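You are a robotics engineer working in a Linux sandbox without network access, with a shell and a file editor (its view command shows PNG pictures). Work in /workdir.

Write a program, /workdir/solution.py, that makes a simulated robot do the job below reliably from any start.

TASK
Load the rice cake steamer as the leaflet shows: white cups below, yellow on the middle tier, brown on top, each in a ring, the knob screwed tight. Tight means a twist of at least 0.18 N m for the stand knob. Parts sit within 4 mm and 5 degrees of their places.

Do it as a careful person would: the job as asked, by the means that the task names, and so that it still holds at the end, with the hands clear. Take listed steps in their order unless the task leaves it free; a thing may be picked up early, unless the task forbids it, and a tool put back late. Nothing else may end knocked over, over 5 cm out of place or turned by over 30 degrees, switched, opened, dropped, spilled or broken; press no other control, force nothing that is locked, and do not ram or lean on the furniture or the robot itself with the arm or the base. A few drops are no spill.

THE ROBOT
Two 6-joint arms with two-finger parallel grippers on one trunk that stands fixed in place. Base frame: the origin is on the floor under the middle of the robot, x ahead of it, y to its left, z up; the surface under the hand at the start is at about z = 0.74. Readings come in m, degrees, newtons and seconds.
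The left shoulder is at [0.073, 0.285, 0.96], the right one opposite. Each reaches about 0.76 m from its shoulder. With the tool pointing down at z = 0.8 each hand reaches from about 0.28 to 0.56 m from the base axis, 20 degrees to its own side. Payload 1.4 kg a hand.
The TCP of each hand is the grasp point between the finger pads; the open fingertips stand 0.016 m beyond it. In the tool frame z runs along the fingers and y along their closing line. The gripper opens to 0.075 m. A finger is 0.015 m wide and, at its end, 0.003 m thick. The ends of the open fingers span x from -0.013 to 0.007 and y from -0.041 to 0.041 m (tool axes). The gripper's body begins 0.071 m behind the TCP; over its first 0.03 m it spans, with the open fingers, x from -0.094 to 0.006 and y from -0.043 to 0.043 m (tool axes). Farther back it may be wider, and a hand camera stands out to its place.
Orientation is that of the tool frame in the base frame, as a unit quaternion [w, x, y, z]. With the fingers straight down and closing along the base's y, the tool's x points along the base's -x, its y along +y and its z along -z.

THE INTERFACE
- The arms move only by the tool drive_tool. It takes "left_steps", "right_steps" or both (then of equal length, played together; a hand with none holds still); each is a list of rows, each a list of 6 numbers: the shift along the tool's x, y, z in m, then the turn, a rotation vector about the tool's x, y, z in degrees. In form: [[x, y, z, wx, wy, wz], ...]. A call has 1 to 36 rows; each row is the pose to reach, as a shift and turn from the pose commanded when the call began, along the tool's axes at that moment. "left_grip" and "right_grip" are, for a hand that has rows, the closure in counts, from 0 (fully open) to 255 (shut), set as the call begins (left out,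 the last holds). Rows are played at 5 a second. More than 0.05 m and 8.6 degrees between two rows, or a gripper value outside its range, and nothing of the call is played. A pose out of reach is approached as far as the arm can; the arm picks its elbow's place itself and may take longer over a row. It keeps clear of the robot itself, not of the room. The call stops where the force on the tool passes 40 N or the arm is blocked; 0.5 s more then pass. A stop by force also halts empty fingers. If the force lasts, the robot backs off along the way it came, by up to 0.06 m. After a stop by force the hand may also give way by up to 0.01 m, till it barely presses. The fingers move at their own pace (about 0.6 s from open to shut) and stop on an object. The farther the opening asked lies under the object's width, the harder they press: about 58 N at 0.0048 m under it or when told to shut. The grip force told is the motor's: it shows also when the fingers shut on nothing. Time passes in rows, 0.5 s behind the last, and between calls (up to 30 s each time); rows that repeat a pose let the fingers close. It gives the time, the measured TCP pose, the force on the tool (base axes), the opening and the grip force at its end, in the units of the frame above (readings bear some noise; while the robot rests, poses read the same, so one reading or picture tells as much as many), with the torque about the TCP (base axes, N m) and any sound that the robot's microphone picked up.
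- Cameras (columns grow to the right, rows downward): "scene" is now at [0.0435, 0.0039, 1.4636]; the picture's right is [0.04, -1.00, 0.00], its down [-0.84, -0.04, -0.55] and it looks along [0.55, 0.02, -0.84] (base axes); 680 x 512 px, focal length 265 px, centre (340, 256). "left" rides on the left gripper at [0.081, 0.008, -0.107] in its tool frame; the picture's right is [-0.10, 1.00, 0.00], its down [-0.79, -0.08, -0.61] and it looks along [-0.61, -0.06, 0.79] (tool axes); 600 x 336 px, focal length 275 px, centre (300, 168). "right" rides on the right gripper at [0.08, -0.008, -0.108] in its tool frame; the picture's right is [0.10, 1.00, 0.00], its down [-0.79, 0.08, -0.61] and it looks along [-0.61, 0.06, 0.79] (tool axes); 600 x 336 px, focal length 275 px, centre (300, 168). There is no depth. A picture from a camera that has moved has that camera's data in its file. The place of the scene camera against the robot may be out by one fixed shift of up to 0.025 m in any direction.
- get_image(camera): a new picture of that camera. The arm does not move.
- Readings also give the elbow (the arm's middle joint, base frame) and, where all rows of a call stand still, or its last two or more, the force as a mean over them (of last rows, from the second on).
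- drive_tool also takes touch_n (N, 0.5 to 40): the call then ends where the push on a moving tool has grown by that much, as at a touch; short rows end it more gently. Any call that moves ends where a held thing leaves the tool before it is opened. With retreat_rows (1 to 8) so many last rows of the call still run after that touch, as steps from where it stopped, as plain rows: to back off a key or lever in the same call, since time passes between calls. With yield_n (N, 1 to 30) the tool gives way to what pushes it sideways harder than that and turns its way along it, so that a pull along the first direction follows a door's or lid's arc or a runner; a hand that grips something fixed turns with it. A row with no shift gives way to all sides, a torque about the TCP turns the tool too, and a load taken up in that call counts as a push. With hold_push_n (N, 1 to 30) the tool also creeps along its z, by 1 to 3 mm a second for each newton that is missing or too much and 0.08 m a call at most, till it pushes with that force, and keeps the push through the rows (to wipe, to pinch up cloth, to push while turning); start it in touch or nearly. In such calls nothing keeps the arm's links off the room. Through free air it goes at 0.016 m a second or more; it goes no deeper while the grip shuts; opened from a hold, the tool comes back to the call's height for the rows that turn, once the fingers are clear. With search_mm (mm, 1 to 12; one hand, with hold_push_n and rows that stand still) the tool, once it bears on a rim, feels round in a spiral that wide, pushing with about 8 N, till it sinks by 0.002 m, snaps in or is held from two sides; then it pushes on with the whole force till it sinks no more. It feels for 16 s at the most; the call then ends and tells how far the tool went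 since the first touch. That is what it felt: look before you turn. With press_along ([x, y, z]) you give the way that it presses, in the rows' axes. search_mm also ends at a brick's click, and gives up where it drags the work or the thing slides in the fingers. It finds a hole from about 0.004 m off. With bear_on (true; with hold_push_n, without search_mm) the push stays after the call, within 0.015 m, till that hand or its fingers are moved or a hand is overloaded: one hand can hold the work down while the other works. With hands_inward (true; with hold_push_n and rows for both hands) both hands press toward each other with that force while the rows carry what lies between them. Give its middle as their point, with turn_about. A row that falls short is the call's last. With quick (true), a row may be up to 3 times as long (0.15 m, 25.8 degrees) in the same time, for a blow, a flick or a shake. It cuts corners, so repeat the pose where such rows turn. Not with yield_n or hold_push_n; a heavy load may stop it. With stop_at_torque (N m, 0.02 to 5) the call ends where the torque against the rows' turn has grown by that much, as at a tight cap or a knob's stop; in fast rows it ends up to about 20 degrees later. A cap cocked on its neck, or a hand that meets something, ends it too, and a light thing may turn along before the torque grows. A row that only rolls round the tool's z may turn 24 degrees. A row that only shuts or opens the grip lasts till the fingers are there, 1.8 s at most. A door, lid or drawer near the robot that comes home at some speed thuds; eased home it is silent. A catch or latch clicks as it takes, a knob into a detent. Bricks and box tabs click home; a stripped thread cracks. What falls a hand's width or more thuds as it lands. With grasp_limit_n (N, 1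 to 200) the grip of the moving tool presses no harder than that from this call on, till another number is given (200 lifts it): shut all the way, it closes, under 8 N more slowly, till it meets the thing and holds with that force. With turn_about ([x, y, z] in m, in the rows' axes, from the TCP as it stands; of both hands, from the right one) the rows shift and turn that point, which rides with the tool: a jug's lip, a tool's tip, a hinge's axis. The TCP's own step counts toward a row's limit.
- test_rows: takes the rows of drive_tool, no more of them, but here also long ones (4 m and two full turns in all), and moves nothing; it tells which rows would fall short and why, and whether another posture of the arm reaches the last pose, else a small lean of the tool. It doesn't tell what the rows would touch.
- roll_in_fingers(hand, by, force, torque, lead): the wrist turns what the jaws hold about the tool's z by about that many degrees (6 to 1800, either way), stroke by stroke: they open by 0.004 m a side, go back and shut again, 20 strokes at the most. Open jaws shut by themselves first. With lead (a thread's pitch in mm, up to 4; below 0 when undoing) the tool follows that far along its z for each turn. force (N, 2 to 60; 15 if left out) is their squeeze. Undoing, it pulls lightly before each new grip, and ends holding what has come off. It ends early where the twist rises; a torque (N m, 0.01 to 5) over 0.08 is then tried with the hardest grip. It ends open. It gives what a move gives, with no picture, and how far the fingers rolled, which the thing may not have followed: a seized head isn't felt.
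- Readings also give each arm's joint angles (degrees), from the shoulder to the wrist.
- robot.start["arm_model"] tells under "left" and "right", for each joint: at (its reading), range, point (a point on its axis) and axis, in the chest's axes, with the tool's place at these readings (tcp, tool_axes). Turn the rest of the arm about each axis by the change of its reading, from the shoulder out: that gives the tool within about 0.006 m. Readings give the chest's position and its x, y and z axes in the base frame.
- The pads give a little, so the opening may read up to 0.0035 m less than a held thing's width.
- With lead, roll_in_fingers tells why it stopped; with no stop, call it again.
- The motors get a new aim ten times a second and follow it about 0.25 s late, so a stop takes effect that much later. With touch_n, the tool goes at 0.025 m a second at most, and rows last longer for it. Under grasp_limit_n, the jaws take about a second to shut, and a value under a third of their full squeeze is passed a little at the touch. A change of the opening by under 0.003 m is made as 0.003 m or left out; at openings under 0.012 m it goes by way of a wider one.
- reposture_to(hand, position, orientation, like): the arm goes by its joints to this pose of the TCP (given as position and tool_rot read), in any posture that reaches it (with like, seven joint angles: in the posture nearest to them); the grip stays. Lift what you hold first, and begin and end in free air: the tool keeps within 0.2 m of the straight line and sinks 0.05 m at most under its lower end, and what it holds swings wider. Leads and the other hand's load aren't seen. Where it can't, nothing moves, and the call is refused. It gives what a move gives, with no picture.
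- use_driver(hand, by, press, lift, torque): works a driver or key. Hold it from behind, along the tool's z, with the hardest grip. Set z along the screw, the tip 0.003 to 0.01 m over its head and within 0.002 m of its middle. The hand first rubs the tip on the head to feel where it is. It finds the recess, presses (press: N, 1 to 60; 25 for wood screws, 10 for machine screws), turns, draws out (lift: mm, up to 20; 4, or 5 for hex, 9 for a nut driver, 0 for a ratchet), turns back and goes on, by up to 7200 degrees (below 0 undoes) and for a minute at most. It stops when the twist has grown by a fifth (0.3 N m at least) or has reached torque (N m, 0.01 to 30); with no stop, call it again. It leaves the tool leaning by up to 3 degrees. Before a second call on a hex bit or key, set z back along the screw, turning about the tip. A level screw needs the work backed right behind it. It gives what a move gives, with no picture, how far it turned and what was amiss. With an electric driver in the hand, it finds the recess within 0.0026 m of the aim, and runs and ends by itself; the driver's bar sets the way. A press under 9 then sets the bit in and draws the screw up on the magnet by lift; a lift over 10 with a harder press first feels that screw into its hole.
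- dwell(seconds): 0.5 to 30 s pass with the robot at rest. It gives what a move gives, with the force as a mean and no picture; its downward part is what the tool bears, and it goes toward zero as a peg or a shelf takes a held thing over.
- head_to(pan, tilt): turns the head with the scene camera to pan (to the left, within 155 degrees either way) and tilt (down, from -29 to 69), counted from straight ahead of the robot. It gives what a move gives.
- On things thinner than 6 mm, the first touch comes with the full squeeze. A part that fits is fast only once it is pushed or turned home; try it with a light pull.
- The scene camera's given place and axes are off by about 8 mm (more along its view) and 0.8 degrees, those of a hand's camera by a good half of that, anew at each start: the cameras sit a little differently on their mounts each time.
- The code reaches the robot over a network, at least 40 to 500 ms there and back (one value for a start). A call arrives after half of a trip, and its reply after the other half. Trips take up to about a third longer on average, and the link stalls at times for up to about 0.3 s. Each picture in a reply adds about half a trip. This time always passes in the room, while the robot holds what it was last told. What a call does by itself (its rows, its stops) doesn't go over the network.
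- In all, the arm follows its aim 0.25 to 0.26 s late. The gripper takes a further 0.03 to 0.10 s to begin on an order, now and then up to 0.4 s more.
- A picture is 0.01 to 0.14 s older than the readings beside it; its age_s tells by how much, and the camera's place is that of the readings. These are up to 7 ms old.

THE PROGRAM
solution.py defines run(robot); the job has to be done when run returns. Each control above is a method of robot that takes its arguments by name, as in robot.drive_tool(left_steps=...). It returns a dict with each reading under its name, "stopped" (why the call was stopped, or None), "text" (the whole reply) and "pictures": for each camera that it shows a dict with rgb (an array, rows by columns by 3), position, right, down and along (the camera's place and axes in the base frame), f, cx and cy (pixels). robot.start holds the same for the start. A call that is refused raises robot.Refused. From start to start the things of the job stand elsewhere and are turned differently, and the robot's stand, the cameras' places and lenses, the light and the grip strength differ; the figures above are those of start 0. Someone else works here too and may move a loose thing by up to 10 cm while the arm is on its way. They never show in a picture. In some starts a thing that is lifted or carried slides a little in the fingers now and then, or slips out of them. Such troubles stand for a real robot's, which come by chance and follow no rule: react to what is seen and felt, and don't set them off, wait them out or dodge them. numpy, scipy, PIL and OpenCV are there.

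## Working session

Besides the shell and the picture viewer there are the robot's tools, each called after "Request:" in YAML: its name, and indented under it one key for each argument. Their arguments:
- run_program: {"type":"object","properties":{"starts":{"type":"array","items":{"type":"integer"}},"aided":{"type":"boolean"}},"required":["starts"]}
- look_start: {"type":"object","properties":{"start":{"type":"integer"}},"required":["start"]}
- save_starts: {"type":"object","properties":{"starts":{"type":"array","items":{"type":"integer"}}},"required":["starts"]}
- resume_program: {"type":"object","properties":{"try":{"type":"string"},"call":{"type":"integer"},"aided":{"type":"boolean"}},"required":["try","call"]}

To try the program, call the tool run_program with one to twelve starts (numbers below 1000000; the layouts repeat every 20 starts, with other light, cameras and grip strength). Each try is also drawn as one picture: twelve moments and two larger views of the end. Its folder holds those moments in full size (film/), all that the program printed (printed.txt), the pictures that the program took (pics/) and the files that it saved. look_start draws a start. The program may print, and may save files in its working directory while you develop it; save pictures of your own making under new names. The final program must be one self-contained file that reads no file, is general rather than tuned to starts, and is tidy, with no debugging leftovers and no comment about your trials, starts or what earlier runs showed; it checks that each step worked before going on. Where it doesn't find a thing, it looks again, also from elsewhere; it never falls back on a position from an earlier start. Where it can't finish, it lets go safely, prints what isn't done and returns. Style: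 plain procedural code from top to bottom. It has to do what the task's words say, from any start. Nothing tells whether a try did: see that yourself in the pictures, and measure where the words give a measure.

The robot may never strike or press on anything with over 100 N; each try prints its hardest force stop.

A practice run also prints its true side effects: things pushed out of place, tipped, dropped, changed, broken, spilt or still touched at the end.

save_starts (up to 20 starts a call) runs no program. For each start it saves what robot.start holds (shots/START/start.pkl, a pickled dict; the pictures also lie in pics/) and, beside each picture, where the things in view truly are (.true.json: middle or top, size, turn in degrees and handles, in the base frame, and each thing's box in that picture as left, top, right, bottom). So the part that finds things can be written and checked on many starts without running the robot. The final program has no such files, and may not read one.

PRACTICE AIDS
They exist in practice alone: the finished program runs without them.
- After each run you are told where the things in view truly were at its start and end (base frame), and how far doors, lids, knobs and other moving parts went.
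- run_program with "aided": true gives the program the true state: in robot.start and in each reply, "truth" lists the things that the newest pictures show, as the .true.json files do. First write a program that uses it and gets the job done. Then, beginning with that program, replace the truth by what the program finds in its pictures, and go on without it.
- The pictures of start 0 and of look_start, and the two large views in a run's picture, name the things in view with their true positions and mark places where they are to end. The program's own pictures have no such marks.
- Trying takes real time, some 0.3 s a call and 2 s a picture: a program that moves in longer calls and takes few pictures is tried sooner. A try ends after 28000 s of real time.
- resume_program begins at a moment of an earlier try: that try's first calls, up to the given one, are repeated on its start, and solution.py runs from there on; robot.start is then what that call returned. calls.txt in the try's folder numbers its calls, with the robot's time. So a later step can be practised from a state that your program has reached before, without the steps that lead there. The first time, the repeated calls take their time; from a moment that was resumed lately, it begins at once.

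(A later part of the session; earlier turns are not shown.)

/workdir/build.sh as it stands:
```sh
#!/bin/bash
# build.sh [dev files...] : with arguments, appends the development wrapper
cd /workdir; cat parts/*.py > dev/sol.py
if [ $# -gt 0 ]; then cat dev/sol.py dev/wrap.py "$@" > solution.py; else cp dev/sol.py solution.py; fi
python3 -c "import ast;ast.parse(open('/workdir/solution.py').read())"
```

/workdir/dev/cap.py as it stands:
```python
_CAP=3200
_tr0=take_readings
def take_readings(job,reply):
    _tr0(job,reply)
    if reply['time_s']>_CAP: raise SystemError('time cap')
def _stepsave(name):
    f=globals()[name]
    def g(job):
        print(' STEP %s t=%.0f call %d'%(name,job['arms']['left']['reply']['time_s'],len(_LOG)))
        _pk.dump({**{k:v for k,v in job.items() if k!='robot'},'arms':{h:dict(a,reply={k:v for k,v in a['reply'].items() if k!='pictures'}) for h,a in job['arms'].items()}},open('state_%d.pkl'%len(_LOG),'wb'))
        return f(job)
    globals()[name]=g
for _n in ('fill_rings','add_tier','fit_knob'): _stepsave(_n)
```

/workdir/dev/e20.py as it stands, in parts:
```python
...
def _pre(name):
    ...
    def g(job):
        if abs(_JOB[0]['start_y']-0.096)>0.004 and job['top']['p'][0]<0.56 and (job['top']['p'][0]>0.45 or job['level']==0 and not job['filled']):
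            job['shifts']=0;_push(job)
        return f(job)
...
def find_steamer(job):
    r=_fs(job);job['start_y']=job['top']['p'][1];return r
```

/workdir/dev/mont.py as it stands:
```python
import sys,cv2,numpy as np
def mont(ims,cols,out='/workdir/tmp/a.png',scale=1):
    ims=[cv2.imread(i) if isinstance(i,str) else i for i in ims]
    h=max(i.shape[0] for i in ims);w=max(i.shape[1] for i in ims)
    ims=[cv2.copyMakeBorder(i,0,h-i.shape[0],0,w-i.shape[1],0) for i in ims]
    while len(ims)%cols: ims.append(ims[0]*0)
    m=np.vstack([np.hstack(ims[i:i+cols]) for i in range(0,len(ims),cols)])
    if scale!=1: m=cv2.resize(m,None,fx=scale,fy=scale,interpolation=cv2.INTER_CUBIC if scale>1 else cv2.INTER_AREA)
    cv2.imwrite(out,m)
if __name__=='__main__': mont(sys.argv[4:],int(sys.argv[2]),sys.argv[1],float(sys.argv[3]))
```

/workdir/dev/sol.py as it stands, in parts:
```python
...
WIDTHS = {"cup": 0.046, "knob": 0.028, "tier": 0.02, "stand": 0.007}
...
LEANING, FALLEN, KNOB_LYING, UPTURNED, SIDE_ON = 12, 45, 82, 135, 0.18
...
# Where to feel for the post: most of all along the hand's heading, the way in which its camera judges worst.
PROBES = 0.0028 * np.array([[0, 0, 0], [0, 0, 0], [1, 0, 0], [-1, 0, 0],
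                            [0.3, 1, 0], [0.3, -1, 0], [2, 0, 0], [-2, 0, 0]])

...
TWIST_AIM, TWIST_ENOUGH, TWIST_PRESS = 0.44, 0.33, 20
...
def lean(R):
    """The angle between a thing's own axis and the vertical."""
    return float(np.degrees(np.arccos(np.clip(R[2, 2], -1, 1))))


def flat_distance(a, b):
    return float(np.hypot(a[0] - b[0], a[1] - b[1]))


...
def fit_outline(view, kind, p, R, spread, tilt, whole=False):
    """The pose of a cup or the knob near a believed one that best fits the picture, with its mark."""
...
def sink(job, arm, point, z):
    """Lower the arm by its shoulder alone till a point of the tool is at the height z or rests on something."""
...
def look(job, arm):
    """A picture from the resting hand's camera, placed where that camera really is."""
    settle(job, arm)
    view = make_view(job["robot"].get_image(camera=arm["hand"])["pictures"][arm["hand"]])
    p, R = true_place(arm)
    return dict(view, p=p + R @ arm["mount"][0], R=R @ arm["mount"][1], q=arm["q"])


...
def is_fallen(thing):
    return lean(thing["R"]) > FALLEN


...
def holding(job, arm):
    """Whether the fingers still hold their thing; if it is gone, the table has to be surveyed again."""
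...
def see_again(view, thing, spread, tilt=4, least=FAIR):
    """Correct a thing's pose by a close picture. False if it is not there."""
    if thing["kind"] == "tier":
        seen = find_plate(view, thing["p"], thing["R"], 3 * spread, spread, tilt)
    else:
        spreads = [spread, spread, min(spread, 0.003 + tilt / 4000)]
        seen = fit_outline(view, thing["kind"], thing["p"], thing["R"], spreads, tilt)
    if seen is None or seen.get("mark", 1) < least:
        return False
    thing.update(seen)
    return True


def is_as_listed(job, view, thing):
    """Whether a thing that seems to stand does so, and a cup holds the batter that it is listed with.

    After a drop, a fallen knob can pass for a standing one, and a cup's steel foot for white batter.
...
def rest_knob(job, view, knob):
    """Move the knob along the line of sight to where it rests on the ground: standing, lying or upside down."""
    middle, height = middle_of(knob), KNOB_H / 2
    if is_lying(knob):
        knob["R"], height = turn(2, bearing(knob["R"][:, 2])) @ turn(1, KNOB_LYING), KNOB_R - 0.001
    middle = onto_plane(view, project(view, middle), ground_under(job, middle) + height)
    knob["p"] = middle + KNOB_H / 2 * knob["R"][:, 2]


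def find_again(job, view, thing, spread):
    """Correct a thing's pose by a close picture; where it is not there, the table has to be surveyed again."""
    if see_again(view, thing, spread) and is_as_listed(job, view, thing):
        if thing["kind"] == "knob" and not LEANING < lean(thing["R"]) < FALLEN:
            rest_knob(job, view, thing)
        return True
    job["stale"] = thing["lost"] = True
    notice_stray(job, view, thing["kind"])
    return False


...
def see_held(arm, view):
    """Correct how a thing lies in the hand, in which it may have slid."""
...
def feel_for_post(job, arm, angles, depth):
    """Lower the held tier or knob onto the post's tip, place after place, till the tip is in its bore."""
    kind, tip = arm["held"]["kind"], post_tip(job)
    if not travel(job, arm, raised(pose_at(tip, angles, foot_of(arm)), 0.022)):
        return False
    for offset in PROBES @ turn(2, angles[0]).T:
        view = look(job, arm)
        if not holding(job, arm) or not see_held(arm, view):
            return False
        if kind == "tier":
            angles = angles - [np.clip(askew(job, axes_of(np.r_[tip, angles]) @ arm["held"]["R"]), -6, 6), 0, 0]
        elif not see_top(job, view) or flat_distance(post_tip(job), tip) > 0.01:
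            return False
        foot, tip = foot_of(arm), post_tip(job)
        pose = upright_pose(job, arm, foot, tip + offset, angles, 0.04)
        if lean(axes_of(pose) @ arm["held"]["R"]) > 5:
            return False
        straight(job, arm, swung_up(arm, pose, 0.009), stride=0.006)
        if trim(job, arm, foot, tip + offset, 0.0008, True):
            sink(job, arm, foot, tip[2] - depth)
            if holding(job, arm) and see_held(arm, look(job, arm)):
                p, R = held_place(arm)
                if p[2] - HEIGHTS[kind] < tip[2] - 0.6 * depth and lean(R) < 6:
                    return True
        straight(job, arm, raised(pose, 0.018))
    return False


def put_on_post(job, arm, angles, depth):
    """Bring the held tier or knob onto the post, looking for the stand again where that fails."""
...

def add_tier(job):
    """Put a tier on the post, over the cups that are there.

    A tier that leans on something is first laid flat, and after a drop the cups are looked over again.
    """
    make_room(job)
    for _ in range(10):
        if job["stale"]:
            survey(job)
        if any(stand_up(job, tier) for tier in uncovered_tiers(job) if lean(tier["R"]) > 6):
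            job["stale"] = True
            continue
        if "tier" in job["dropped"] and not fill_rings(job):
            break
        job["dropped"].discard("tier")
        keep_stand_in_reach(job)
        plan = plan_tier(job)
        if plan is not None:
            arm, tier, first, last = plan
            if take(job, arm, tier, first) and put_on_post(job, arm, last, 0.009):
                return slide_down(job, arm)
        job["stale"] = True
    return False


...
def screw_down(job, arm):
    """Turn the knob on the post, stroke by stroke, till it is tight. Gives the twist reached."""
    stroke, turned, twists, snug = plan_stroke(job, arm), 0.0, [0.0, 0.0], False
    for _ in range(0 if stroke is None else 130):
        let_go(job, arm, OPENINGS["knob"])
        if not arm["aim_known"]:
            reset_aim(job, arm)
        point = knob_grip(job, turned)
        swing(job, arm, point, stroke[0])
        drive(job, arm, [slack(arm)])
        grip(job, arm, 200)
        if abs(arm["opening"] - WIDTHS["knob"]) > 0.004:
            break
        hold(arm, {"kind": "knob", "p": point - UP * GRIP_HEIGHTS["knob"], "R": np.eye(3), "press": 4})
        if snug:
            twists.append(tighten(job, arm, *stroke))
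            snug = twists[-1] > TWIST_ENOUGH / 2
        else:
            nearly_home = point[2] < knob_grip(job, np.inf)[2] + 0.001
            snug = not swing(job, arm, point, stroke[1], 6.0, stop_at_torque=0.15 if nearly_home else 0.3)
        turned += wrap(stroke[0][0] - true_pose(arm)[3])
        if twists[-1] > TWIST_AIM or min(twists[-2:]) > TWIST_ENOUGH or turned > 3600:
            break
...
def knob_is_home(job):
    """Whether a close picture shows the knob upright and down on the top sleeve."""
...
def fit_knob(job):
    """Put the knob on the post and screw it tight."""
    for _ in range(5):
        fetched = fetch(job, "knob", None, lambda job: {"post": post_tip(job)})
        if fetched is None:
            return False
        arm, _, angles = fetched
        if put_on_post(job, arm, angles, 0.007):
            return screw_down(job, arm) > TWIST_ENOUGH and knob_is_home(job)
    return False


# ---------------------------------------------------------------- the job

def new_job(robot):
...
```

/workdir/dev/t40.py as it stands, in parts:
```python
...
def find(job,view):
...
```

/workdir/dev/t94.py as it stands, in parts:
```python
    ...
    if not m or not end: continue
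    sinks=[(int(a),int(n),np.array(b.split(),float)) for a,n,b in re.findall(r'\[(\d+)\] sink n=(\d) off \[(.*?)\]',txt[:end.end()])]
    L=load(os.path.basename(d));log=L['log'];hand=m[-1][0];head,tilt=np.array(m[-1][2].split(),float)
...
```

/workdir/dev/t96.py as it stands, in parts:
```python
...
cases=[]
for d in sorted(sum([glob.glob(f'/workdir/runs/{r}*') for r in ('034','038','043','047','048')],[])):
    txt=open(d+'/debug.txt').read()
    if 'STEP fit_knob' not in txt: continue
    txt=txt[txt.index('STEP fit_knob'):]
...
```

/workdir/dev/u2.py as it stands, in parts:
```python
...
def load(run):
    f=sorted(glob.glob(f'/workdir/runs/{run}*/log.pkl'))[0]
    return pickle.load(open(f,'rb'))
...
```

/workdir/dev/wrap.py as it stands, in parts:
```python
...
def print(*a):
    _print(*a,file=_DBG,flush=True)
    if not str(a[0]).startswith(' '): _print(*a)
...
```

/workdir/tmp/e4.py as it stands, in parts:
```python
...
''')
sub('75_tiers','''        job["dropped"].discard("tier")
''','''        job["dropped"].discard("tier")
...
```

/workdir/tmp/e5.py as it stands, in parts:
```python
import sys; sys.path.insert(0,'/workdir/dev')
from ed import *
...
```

```bash
cd /workdir; cat dev/t98.py; grep -n "see_again\|rest_knob\|\"mark\"" parts/*.py; cat dev/spy1.py | head -60; cat dev/spy2.py | head -60
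```

```text
from u2 import *
cases=pickle.load(open('/workdir/tmp/knobs.pkl','rb'))
res=[]
for row in cases:
    v,job,T=row['post'];arm=job['arms'][row['hand']]
    if 'stand knob' not in T or arm['held'] is None: continue
    p,R=held_place(arm);k1={'kind':'knob','p':p,'R':R};see_again(v,k1,0.003,6,FAINT)
    k2=fit_outline(v,'knob',k1['p'],k1['R'],0.004,4,whole=True)
    k3=fit_outline(v,'knob',k1['p'],k1['R'],0.004,2,whole=True)
    k4=dict(k2);see_again(v,k4,0.003,6,FAINT);k5=fit_outline(v,'knob',k4['p'],k4['R'],0.004,4,whole=True)
    res.append([T['stand knob']['tilt'],lean(R),lean(k1['R']),lean(k2['R']),lean(k3['R']),lean(k5['R']),1000*np.linalg.norm(k2['p']-k3['p']),1000*np.linalg.norm(k5['p']-k2['p'])])
res=np.array(res);print(res.mean(0).round(2),res.max(0).round(1));print(abs(res[:,1:6]-res[:,:1]).mean(0).round(2))
parts/25_rims.py:140:    return {"kind": kind, "p": centres[0], "R": axes_along(axes[0]), "mark": marks(view, kind, centres, axes)[0]}
parts/55_find.py:92:    return sorted(found, key=lambda thing: -thing["mark"])
parts/55_find.py:111:    return cup if cup["mark"] > FAIR and part_marks(view, cup).min() > 0.2 else None
parts/55_find.py:144:            whole = cup["mark"] > FAIR and min(rim, foot, max(sides) - 0.1) > 0.25
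parts/55_find.py:148:                if cup["mark"] > fit_outline(view, "cup", upright, np.eye(3), [0.008, 0.008, 0.004], 2)["mark"] - 0.03:
parts/55_find.py:150:    return max(found, key=lambda cup: cup["mark"], default=None)
parts/55_find.py:161:        found += [knob for knob in fallen if is_fallen(knob) and knob["mark"] > max(FAIR, upright["mark"] + 0.07)]
parts/55_find.py:162:    return max(found, key=lambda knob: knob["mark"], default=None)
parts/55_find.py:200:            if seen["mark"] > SURE and not near and not (kind == "knob" and loose(job, "knob")):
parts/55_find.py:203:            elif seen["mark"] > 0.6 and near and np.linalg.norm(seen["p"] - view["p"]) < 0.3:
parts/55_find.py:222:                  if cup["mark"] > SURE and cup["colour"] == COLOURS[job["level"]]
parts/70_cups.py:72:def see_again(view, thing, spread, tilt=4, least=FAIR):
parts/70_cups.py:79:    if seen is None or seen.get("mark", 1) < least:
parts/70_cups.py:94:    doubtful = "cup" in job["dropped"] and thing["colour"] == "white" and thing["mark"] < 0.6
parts/70_cups.py:100:def rest_knob(job, view, knob):
parts/70_cups.py:111:    if see_again(view, thing, spread) and is_as_listed(job, view, thing):
parts/70_cups.py:113:            rest_knob(job, view, thing)
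parts/70_cups.py:160:    seen = see_again(view, thing, 0.003, 6, FAINT) or see_again(view, thing, 0.007, 15, FAINT)
parts/70_cups.py:345:    if cup["mark"] < FAIR or facing(view, rim, UP) > 0.87 or not in_picture(view, rim + circle(CUP_R, 0, 12), 0).all():
parts/80_knob.py:88:            if knob["mark"] > FAIR and np.linalg.norm(knob["p"] - top) < 0.004:
_spy('adjust',lambda a,k,r:'n=%d max=%.1f med=%.1f'%(len(r),r.max(),np.median(r)))
_spy('travel',lambda a,k,r:None if r else 'FAILED %s'%a[2])
def _mm(x): return (np.asarray(x)*1000).round(1)
_spy('survey',lambda a,k,r:'%s n=%d missing %s'%(r,len(a[0]['things']),missing(a[0])))
_spy('plan_move',lambda a,k,r:'%s'%(r and '%s %s %s take %s leave %s ring %s'%(r[0]['hand'],r[1].get('colour') or 'knob',r[1]['p'].round(3),r[2][:2].round(),r[3][:2].round(),r[4])))
_spy('plan_tier',lambda a,k,r:'%s'%(r and '%s %s take %s leave %s'%(r[0]['hand'],r[1]['p'].round(3),r[2][:2].round(),r[3][:2].round())))
for _n in ('plan_stroke','tighten','screw_down','knob_is_home','find_stand','feel_for_post','slide_down','fill_rings','calibrate'): _spy(_n,lambda a,k,r:'%s'%(r,))
def _wrapn(name,before,show):
    f=globals()[name]
    def g(*a,**k):
        b=before(*a,**k);r=f(*a,**k);s=show(b,a,r)
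        if s is not None: print('  [%d] %s %s'%(len(_LOG),name,s))
        return r
    globals()[name]=g
_wrapn('trim',lambda job,arm,p,t,tol,s=False:(len(_LOG),landing(arm,p,arm['q'],t[2] if s else None)-t,point_slopes(arm,p,arm['q'])[0][2]-t[2]),
       lambda b,a,r:'%s n=%d from %s z %.1f to %s'%(r,len(_LOG)-b[0],_mm(b[1][:2]),1000*b[2],_mm(landing(a[1],a[2],a[1]['q'],a[3][2] if len(a)>5 else None)-a[3])[:2]))
_wrapn('sink',lambda job,arm,p,z,*a:(len(_LOG),landing(arm,p,arm['q'],z)),lambda b,a,r:'n=%d off %s'%(len(_LOG)-b[0],_mm(r-b[1])))
_wrapn('see_top',lambda job,*a:dict(job['top']),lambda b,a,r:'%s %s %.1f'%(r,_mm(a[0]['top']['p']-b['p']),bearing((b['R'].T@a[0]['top']['R'])[:,0])))
_FIT=[]
_spy('fit_outline',lambda a,k,r:_FIT.append(r))
_spy('find_plate',lambda a,k,r:_FIT.append(dict(r,mark=r['holes']) if r else dict(p=a[1],R=np.eye(3),mark=0)))
_wrapn('see_again',lambda v,t,*s,**k:t['p'].copy(),lambda b,a,r:'%s %s %.2f %s lean %.1f'%('held' if len(a)>3 else '',r,_FIT[-1]['mark'],_mm(_FIT[-1]['p']-b),lean(_FIT[-1]['R'])))
_spy('straight',lambda a,k,r:None if r and np.linalg.norm(true_pose(a[1])[:3]-a[2][:3])<0.006 else '%s off %s room %.1f'%(r,_mm(true_pose(a[1])[:3]-a[2][:3]),joint_room(a[1],true_pose(a[1]))))
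_spy('check_ring',lambda a,k,r:'%s %.2f %s lean %.1f'%(r,_FIT[-1]['mark'],_mm(_FIT[-1]['p']-ring_place(a[0],a[2])-UP*CUP_H),lean(_FIT[-1]['R'])))
for _n in ('take','put_in_ring'): _spy(_n,lambda a,k,r:None if r else 'FAILED')
_spy('notice',lambda a,k,r:'fresh %s missing %s'%([(t.get('colour'),t['p'].round(3)[:2]) for t in a[0]['things'][-1:]],missing(a[0])) if r else None)
for _n in ('find_fallen_cup','find_fallen_knob'): _spy(_n,lambda a,k,r:r and '%.2f %s dir %.0f lean %.0f'%(r['mark'],middle_of(r).round(3),bearing(r['R'][:,2]),lean(r['R'])))
_spy('crosswise_grip',lambda a,k,r:'%s -> %s %.3f'%(a[1]['hand'],r[0].round(),r[1]))
_spy('righting_grip',lambda a,k,r:None if lean(a[2]['R'])<5 else '%s %s lean %.0f -> %s %.2f'%(a[1]['hand'],a[2]['p'].round(3),lean(a[2]['R']),r[0].round(),r[1]))
best_hand.__defaults__=(righting_grip,)
_wrapn('set_down',lambda job,arm,spot,ang:lean(axes_of(np.r_[0,0,0,ang])@arm['held']['R']),lambda b,a,r:'%s %s lean %.0f'%(a[2].round(3),a[3].round(),b))
_spy('hemmed_in',lambda a,k,r:r and '%s %s %s'%(r[0]['hand'],r[1]['p'].round(3),r[2].round()))
```

```bash
cd /workdir; cat dev/t97.py; cp -r parts tmp/parts_pre049; python3 - <<'E'
import sys
sys.path.insert(0,'/workdir/dev'); from ed import *
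sub('70_cups','''    thing.update(seen)
    return True


def is_as_listed''','''    thing.update(seen)
    if thing["kind"] == "knob" and not is_fallen(thing):
        thing.update(fit_outline(view, "knob", thing["p"], thing["R"], 0.004, min(tilt, 4), whole=True))
    return True


def is_as_listed''')
sub('70_cups','''"""Move the knob along the line of sight to where it rests on the ground: standing, lying or upside down."""''',
 '''"""Move the fallen knob along the line of sight to where it rests on the ground, lying or upside down."""''')
sub('70_cups','''if thing["kind"] == "knob" and not LEANING < lean(thing["R"]) < FALLEN:''','''if thing["kind"] == "knob" and is_fallen(thing):''')
sub('75_tiers','''            sink(job, arm, foot, tip[2] - depth)
            if holding(job, arm) and see_held(arm, look(job, arm)):
''','''            end = sink(job, arm, foot, tip[2] - depth)
            slid_off = flat_distance(end, tip + offset) > 0.0042 or flat_distance(end, tip) > 0.0075
            if holding(job, arm) and not slid_off and see_held(arm, look(job, arm)):
''')
E
cd dev; python3 t94.py 047 048 043 2>&1 | cut -c1-220
```

```text
from u2 import *
cases=pickle.load(open('/workdir/tmp/knobs.pkl','rb'))
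res=[]
for row in cases:
    v,job,T=row['post'];arm=job['arms'][row['hand']];pose=true_pose(arm);Rz=turn(2,pose[3])
    if 'steamer stand' not in T or 'stand knob' not in T or arm['held'] is None: continue
    see_top(job,v)
    true=(np.array(T['stand knob']['centre'])-T['steamer stand']['centre'])[:2]
    def err(k): return (((middle_of(k)-job['top']['p'])[:2]-true)@Rz[:2,:2]*1000)
    p,R=held_place(arm);k0={'kind':'knob','p':p,'R':R}
    k1=dict(k0);see_again(v,k1,0.003,6,FAINT)
    k2=fit_outline(v,'knob',k1['p'],k1['R'],0.004,4,whole=True)
    # pre-grip
    out=[]
    for name in ('hover','grip'):
        v0,j0,T0=row[name];a0=j0['arms'][row['hand']];R0=turn(2,true_pose(a0)[3]);t0=np.array(T0['stand knob']['centre'])
        k=dict(loose(j0,'knob')[0]);see_again(v0,k,0.004);kr=dict(k);rest_knob(dict(j0,mat=np.full((len(GRID_X),len(GRID_Y)),row['ground']-0.745)),v0,kr)
        kw=fit_outline(v0,'knob',k['p'],k['R'],0.004,2,whole=True)
        out+=[((middle_of(x)-t0)@R0*1000)[0] for x in (k,kr,kw)]
    r=[pose[4],err(k0)[0],err(k1)[0],err(k2)[0],k2['mark'],err(k1)[1],err(k2)[1],*out];res.append(r)
    print(row['run'],np.round(r,1))
res=np.array(res);np.save('/workdir/tmp/res.npy',res)
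print('tilt held0 held1 whole mark y1 y2 | hover fit rest whole | grip fit rest whole');print(res.mean(0).round(1));print(res.std(0).round(1))
043_start140 left take ['-52.', '30.'] leave -34 30 | true [0. 0.] n1 slid [ 1.1 -0.5] z -1 1
043_start141 left take ['2.', '20.'] leave -13 20 | true [ 2. -1.] n2 slid [-0.2  1. ] z -1 1
043_start142 left take ['-87.', '15.'] leave -39 15 | true [ 1. -0.] n1 slid [-0.6 -0.1] z 0 1
043_start143 left take ['-14.', '25.'] leave -29 25 | true [ 4. -0.] n2 slid [ 2.8 -0.6] z 7 | true [-1. -0.] n1 slid [ 1.6 -1.2] z 0 4
043_start144 left take ['67.', '5.'] leave -38 5 | true [ 2. -1.] n1 slid [-0.3  0.1] z 0 1
043_start145 left take ['-48.', '15.'] leave -21 15 | true [3. 0.] n2 slid [0.7 0.2] z 7 | true [0. 0.] n1 slid [ 0.3 -0.2] z -0 4
043_start146 left take ['-17.', '25.'] leave -12 25 | true [ 3. -1.] n2 slid [ 1.1 -0.6] z 8 | true [ 1. -1.] n1 slid [-0.3 -0.2] z -0 2
043_start147 left take ['70.', '5.'] leave -21 5 | true [2. 1.] n2 slid [ 0.7 -0.3] z 7 | true [-2.  0.] n1 slid [ 3.1 -1. ] z -1 4
043_start148 left take ['-62.', '10.'] leave -35 10 | true [ 1. -0.] n2 slid [ 0.8 -0.3] z 8 | true [2. 1.] n1 slid [-1.  -0.5] z -1 2
043_start149 left take ['-78.', '-25.'] leave -136 -25 | true [1. 1.] n1 slid [-0.6 -0.2] z -1 1
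043_start150 left take ['-35.', '15.'] leave -30 15 | true [ 4. -0.] n2 slid [ 0.4 -0.6] z 8 | true [-1.  0.] n1 slid [ 2.6 -0.2] z -1 4
047_start160 left take ['-52.', '30.'] leave -34 30 | true [1. 1.] n2 slid [-0.4 -1.4] z -1 1
047_start161 left take ['2.', '20.'] leave -13 20 | true [3. 1.] n2 slid [-1.5  0.1] z -0 1
047_start163 left take ['-22.', '25.'] leave -28 25 | true [1. 0.] n1 slid [-0.1 -0.4] z -0 1
047_start171 left take ['-63.', '10.'] leave -28 10 | true [ 3. -1.] n2 slid [ 0.9 -0.2] z 7 | true [ 1. -0.] n1 slid [0.2 0.5] z -0 4
047_start172 left take ['-48.', '10.'] leave -6 10 | true [3. 0.] n2 slid [ 0.7 -0.6] z 10 | true [ 1. -1.] n1 slid [ 0.1 -0.3] z 1 2
047_start173 left take ['-47.', '5.'] leave -29 5 | true [2. 0.] n2 slid [0.6 0.3] z 7 | true [2. 1.] n1 slid [-0.4 -1.4] z -0 2
047_start174 left take ['12.', '10.'] leave -21 10 | true [-1. -1.] n1 slid [1.2 1. ] z -1 1
047_start175 left take ['-20.', '25.'] leave -28 25 | true [ 3. -2.] n2 slid [ 0.9 -2.8] z 7 | true [2. 0.] n2 slid [-0.3 -0.4] z 7 2
047_start177 left take ['-6.', '20.'] leave -23 20 | true [ 2. -0.] n2 slid [-1.6  1.2] z -5 1
047_start178 left take ['-39.', '20.'] leave -31 20 | true [1. 1.] n1 slid [-0.3 -0.4] z -1 1
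047_start179 left take ['-25.', '20.'] leave -19 20 | true [2. 1.] n1 slid [-0.9  0.3] z -0 1
048_start162 left take ['-87.', '10.'] leave -34 10 | true [2. 1.] n1 slid [-0.9 -0.8] z 0 1
048_start163 left take ['-29.', '35.'] leave -24 35 | true [8. 2.] n2 slid [2.8 0.9] z 9 | true [11. -1.] n2 slid [4.6 1.4] z -1 3
048_start176 left take ['-48.', '20.'] leave -24 20 | true [1. 0.] n2 slid [-0.4 -2.3] z -1 1
048_start177 left take ['-6.', '35.'] leave -25 35 | true [ 6. -2.] n2 slid [ 4.4 -0.4] z 8 | true [10.  0.] n2 slid [6.9 1.5] z -2 7
048_start178 left take ['-24.', '25.'] leave -20 25 | true [2. 1.] n2 slid [ 1.1 -0.1] z 7 | true [2. 1.] n2 slid [-0.7  0.4] z 5 2
048_start179 left take ['-11.', '25.'] leave -22 25 | true [ 4. -1.] n2 slid [1.9 0.1] z 7 | true [0. 2.] n1 slid [ 0.3 -1.2] z -0 4
```

```bash
cd /workdir; sed -n 165,337p parts/55_find.py; grep -h -B3 "feel_for_post True" runs/047*/debug.txt runs/043*/debug.txt | grep sink | awk '{print}' | sed 's/.*off \[//; s/\]//' | awk '{print sqrt($1*$1+$2*$2)}' | sort -n | tail -8
```

```text
def loose(job, kind, colour=None):
    return [thing for thing in job["things"] if thing["kind"] == kind and colour in (None, thing.get("colour"))]


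def apart(place, things, gap):
    return all(flat_distance(place, thing["p"]) > gap for thing in things)


def is_fallen(thing):
    return lean(thing["R"]) > FALLEN


def forget(job, thing):
    job["things"] = [other for other in job["things"] if other is not thing]


def cups_left(job, colour):
    """How many cups of a colour have yet to go on the stand."""
    level = COLOURS.index(colour)
    return 0 if level < job["level"] else 4 - len(job["filled"]) * (level == job["level"])


def missing(job):
    """What has yet to go on the stand and is not listed on the table."""
    cups = [colour for colour in COLOURS if len(loose(job, "cup", colour)) < cups_left(job, colour)]
    return cups + ["knob"] * (not loose(job, "knob")) + ["tier"] * (len(loose(job, "tier")) < 2 - job["level"])


def notice(job, view, kinds=("cup",)):
    """Bring the list of loose things up to date with a picture. True if it shows one that was not listed there."""
    fresh = False
    for kind in kinds:
        for seen in find_loose(view, kind, *table_poses(job, view, kind)):
            near = [thing for thing in job["things"]
                    if thing["kind"] != "tier" and flat_distance(thing["p"], seen["p"]) < 0.035]
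            if seen["mark"] > SURE and not near and not (kind == "knob" and loose(job, "knob")):
                job["things"].append(seen)
                fresh = True
            elif seen["mark"] > 0.6 and near and np.linalg.norm(seen["p"] - view["p"]) < 0.3:
                if near[0].get("colour") == seen["colour"] and not is_fallen(near[0]):
                    near[0].update(p=seen["p"], R=seen["R"], lost=False)
    return fresh


def list_cup(job, cup):
    """List a cup, if one was found, as the next of those missing, in place of any listed there."""
    if cup is not None:
        for other in loose(job, "cup"):
            if flat_distance(middle_of(other), middle_of(cup)) < 0.03:
                forget(job, other)
        job["things"] += [dict(cup, colour=colour) for colour in missing(job)[:1] if colour in COLOURS]


def notice_stray(job, view, kind):
    """List a cup or the knob that a close picture shows fallen over, or a cup out of its ring on the stand."""
    if kind == "cup":
        strays = [cup for cup in find_loose(view, "cup", *stand_poses(job))
                  if cup["mark"] > SURE and cup["colour"] == COLOURS[job["level"]]
                  and all(flat_distance(cup["p"], ring_place(job, ring)) > 0.025 for ring in job["filled"])]
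        list_cup(job, strays[0] if strays else find_fallen_cup(job, view))
    elif kind == "knob":
        knob = find_fallen_knob(job, view)
        if knob is not None:
            job["things"] = [thing for thing in job["things"] if thing["kind"] != "knob"] + [knob]


def notice_tier(job, view, place):
    """List the tiers that a close picture shows near a place, flat or leaning on something, if not listed yet."""
    guesses = [(0.04, 0, UP, 5), (0.11, 0, UP, 5)] + [(0.08, 0.035, axis, 12) for axis in circle(0.4, 0.917, 4)]
    for reach, height, axis, tilt in guesses:
        p = np.r_[place[:2], MAT_Z + height]
        seen = find_plate(view, p, axes_along(axis), reach, [0.05, 0.05, 0.01], tilt, least=9)
        low = seen and seen["p"][2] < p[2] + 0.015 + height / 2
        if low and apart(seen["p"], [job["top"]], PLATE_R) and apart(seen["p"], loose(job, "tier"), 0.03):
            job["things"].append({"kind": "tier", "p": seen["p"], "R": seen["R"]})


def nearer_arms(job, place):
    return sorted(job["arms"].values(), key=lambda arm: flat_distance(SHOULDER[arm["hand"]], place))


def look_at(job, target, distance=0.22, heading=None, tilt=None):
    """A close picture of a place from the nearer empty hand that can see it, or None."""
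    for arm in nearer_arms(job, target):
        pose = viewpoint(job, arm, target, distance, heading, tilt) if arm["held"] is None else None
        if pose is not None and travel(job, arm, pose, FULL_OPENING):
            return look(job, arm)
    return None


def search_places(job, first):
    """Places all over the mat and along its edges: first those near a given place, or else beyond the other cups."""
    X, Y = np.meshgrid(GRID_X[30::65], GRID_Y[30::80], indexing="ij")
    near = (job["mat"][30::65, 30::80] > -0.09) & (X < job["back"][30::80])
    others = [thing["p"] for thing in job["things"] if thing["kind"] != "tier"] or [job["top"]["p"]]
    start = first[0] if first else np.mean(others, 0) + [0.2, 0, 0]
    return sorted(np.c_[X[near], Y[near], np.full(near.sum(), MAT_Z + 0.02)], key=lambda p: flat_distance(p, start))


def see_top(job, view):
    """Correct the top plate's pose by a picture. False if the picture does not show enough of it."""
    top = job["top"]
    for reach, spread, holes in ((0.012, 0.003, 5), (0.11, 0.03, 9)):
        seen = find_plate(view, top["p"], top["R"], reach, [spread, spread, 0.0015], 0.7, holes)
        level = seen and abs(seen["p"][2] - top["p"][2]) < 0.006
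        if level and (seen["holes"] >= 9 or abs(bearing((top["R"].T @ seen["R"])[:, 0])) < 3):
            top.update(p=seen["p"], R=turn(2, bearing(seen["R"][:, 0])))
            return True
    shift = few_holes(view, top) if "q" in view else None
    if shift is not None:
        top["p"] = top["p"] + top["R"][:, :2] @ shift
    return shift is not None


def find_stand(job, arm):
    """Look for the stand from high up all round its last place, without tilting what the hand holds."""
    heading, tilt, side = to_polar(arm["hand"], true_pose(arm))[3:] if arm["held"] else np.zeros(3)
    places = np.r_[job["top"]["p"][:2], 0.975] + np.vstack([circle(0.09, 0, 5), circle(0.19, 0, 7)])
    poses = [np.r_[p, bearing(p - SHOULDER[arm["hand"]]) + heading, tilt, side] for p in places]
    poses.sort(key=lambda pose: flat_distance(pose[:3] + axes_of(pose) @ [-0.08, 0, 0.16], job["top"]["p"]))
    found, clutter = False, job["clutter"]
    if true_pose(arm)[2] < 0.95:
        rise(job, arm, 0.96 - true_pose(arm)[2])
    job["clutter"] = clutter + [(*job["top"]["p"][:2], 0.11, POST_TOP)]
    for pose in poses:
        if not found and joint_room(arm, pose) > 2 and travel(job, arm, pose):
            found = see_top(job, look(job, arm))
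    job["clutter"] = clutter
    return found


def keep_hidden(job, former):
    """List again what the head does not show, where there is no doubt about it. Gives the places of the rest."""
    unseen = [thing for thing in former if apart(thing["p"], job["things"], 0.025)]
    for kind, colour, count in [("knob", None, 1)] + [("cup", colour, cups_left(job, colour)) for colour in COLOURS]:
        alike = [thing for thing in unseen if thing["kind"] == kind and thing.get("colour") == colour]
        if len(alike) + len(loose(job, kind, colour)) == count:
            job["things"] += [thing for thing in alike if not thing.get("lost")]
    unseen.sort(key=lambda thing: not thing.get("lost"))
    return [thing["p"] for thing in unseen if not any(thing is other for other in job["things"])]


def survey(job):
    """List the loose things anew: from the head, and from the hands for whatever the head does not show."""
    for arm in job["arms"].values():
        park(job, arm)
    head = look_from_head(job)
    if job["surveys"] and not see_top(job, head):
        find_stand(job, nearer_arms(job, job["top"]["p"])[0])
    discs = [p for p in steel_discs(job, head, 3) if flat_distance(p, job["top"]["p"]) > 0.13]
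    former = job["things"]
    kept = [tier for tier in loose(job, "tier")
            if any(flat_distance(p, tier["p"]) < 0.02 for p in discs) and not tier.get("lost")]
    kept += [thing for thing in former if is_fallen(thing) and not thing.get("lost")]
    propped = [(*tier["p"][:2], 0.13, MAT_Z + 0.1) for tier in loose(job, "tier") if tier.get("lost")]
    job.update(things=kept, stale=False, surveys=job["surveys"] + 1, clutter=[ANY_LOOSE_THING] + propped)
    notice(job, head, ("cup", "knob"))
    likely = [p for p in discs if "tier" in missing(job) and apart(p, loose(job, "tier"), 0.025)]
    likely += keep_hidden(job, former)
    for count, place in enumerate(likely + likely[:1] * 2 + search_places(job, likely), job["surveys"]):
        view = look_at(job, place, heading=(-60, 0, 60)[count % 3], tilt=-10) if missing(job) else None
        if view is not None:
            if "tier" in missing(job):
                notice_tier(job, view, place)
            notice(job, view, ("cup", "knob"))
            if set(missing(job)) & set(COLOURS):
                list_cup(job, find_leaning(job, view))
            if job["surveys"] > 1 and missing(job):
                notice_stray(job, view, "cup" if missing(job)[0] in COLOURS else missing(job)[0])
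    job["clutter"] = []
    return not missing(job)


1.70294
1.86011
1.96977
1.97231
2.10238
2.48395
2.5807
3.20156
```

```bash
cd /workdir; python3 - <<'E'
import sys
sys.path.insert(0,'/workdir/dev'); from ed import *
sub('75_tiers','''            end = sink(job, arm, foot, tip[2] - depth)
            slid_off = flat_distance(end, tip + offset) > 0.0042 or flat_distance(end, tip) > 0.0075
''','''            slid_off = flat_distance(sink(job, arm, foot, tip[2] - depth), tip + offset) > 0.0042
''')
sub('80_knob','''    """Turn the knob on the post, stroke by stroke, till it is tight. Gives the twist reached."""''',
'''    """Turn the knob on the post, stroke by stroke, till it is tight. Gives the twist reached, or None if it is gone."""''')
sub('80_knob','''        if abs(arm["opening"] - WIDTHS["knob"]) > 0.004:
            break
''','''        if abs(arm["opening"] - WIDTHS["knob"]) > 0.004:
            twists.append(None)
            break
''')
sub('80_knob','''        if put_on_post(job, arm, angles, 0.007):
            return screw_down(job, arm) > TWIST_ENOUGH and knob_is_home(job)
''','''        if put_on_post(job, arm, angles, 0.007):
            twist = screw_down(job, arm)
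            if twist is not None:
                return twist > TWIST_ENOUGH and knob_is_home(job)
            job["dropped"].add("knob")
            job["stale"] = True
''')
sub('00_head','''PROBES = 0.0028 * np.array([[0, 0, 0], [0, 0, 0], [1, 0, 0], [-1, 0, 0],
                            [0.3, 1, 0], [0.3, -1, 0], [2, 0, 0], [-2, 0, 0]])''','''PROBES = 0.0028 * np.array([[0, 0, 0], [0, 0, 0], [-1, 0, 0], [1, 0, 0],
                            [0, 1, 0], [0, -1, 0], [-2, 0, 0], [2, 0, 0]])''')
E
cd dev; cat > t99.py <<'E'
from u2 import *
import re,os
for d in sorted(sum([glob.glob(f'/workdir/runs/{r}*') for r in sys.argv[1:]],[])):
    txt=open(d+'/debug.txt').read()
    out=[]
    for part in txt.split('STEP ')[1:]:
        if part.startswith('add_tier') or part.startswith('fit_knob'):
            m=re.search(r'plan_(tier|move)',part)
            if not m: continue
            seg=part[m.start():]
            e=seg.find('feel_for_post True')
            out.append(len(re.findall(r'\] sink n=',seg[:e])))
    print(d[-12:],out)
E
python3 t99.py 038 043 047 048
```

```text
038_start106 [1, 1, 4]
038_start115 [1, 1, 1]
038_start117 [1, 1, 1]
/038_start60 [2, 1, 3]
/038_start70 [1, 1, 4]
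/038_start74 [1, 1, 1]
/038_start78 [1, 1, 1]
/038_start81 [6, 1, 2]
/038_start82 [1, 1, 1]
/038_start83 [1, 1, 1]
/038_start87 [1, 1, 2]
/038_start90 [1, 1, 2]
043_start140 [1, 1, 1]
043_start141 [1, 1, 1]
043_start142 [1, 1, 1]
043_start143 [1, 1, 4]
043_start144 [1, 1, 1]
043_start145 [1, 1, 4]
043_start146 [1, 1, 2]
043_start147 [1, 1, 4]
043_start148 [1, 1, 2]
043_start149 [1, 1, 1]
043_start150 [1, 1, 4]
043_start151 [1, 1]
047_start160 [1, 1, 1]
047_start161 [1, 1, 1]
047_start163 [1, 1, 1]
047_start171 [1, 1, 4]
047_start172 [1, 1, 2]
047_start173 [1, 1, 2]
047_start174 [1, 1, 1]
047_start175 [1, 1, 2]
047_start176 []
047_start177 [1, 1, 1]
047_start178 [1, 1, 2]
047_start179 [1, 1, 2]
048_start162 [1, 1, 1]
048_start163 [1, 1, 3]
048_start176 [1, 1, 1]
048_start177 [1, 1, 7]
048_start178 [1, 1, 3]
048_start179 [1, 1, 5]
```

```bash
cd /workdir/dev; python3 - <<'E'
from u2 import *
import os
seen={}
for d in sorted(glob.glob('/workdir/runs/04[378]*')+glob.glob('/workdir/runs/038*')):
    s=int(d.split('start')[-1])
    if s%20 in seen: continue
    try:
        L=load(os.path.basename(d))
    except Exception as e: print(d,e);continue
    for c in L['log'][:10]:
        T={t['name']:t for t in c[2].get('truth',[])}
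        if 'steamer stand' in T: seen[s%20]=T['steamer stand']['centre'];break
for k in sorted(seen): print(k,seen[k])
E
```

```text
0 [0.515, -0.004, 0.829]
1 [0.534, 0.192, 0.829]
2 [0.365, 0.053, 0.829]
3 [0.515, 0.053, 0.829]
4 [0.369, 0.057, 0.829]
5 [0.451, 0.15, 0.829]
6 [0.558, 0.195, 0.829]
7 [0.418, 0.158, 0.829]
8 [0.415, 0.053, 0.829]
9 [0.365, 0.053, 0.829]
10 [0.468, 0.062, 0.829]
11 [0.378, 0.058, 0.829]
12 [0.465, 0.253, 0.829]
13 [0.415, 0.103, 0.829]
14 [0.468, 0.142, 0.829]
15 [0.507, 0.059, 0.829]
16 [0.514, 0.096, 0.829]
17 [0.515, 0.103, 0.829]
18 [0.465, 0.053, 0.829]
19 [0.53, 0.138, 0.829]
```

```bash
cd /workdir; sed -e "s/abs(_JOB\[0\]\['start_y'\]-0.096)>0.004/0.03<job['start_y']<0.12 and 0.49<job['start_x']<0.54/" -e "s/job\['start_y'\]=job\['top'\]\['p'\]\[1\]/job['start_x'],job['start_y']=job['top']['p'][:2]/" dev/e20.py > dev/e21.py; tail -12 dev/e21.py; ./build.sh; python3 tmp/chk.py; ./build.sh dev/spy1.py dev/spy2.py dev/cap.py dev/e21.py
```

```text
    print('no push',job['top']['p'][:2].round(3))
def _pre(name):
    f=globals()[name]
    def g(job):
        if 0.03<job['start_y']<0.12 and 0.49<job['start_x']<0.54 and job['top']['p'][0]<0.56 and (job['top']['p'][0]>0.45 or job['level']==0 and not job['filled']):
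            job['shifts']=0;_push(job)
        return f(job)
    globals()[name]=g
for _n in ('fill_rings','add_tier','fit_knob'): _pre(_n)
_fs=find_steamer
def find_steamer(job):
    r=_fs(job);job['start_x'],job['start_y']=job['top']['p'][:2];return r
unused run
reset_aim unused local None
lines 2377 max 120
```

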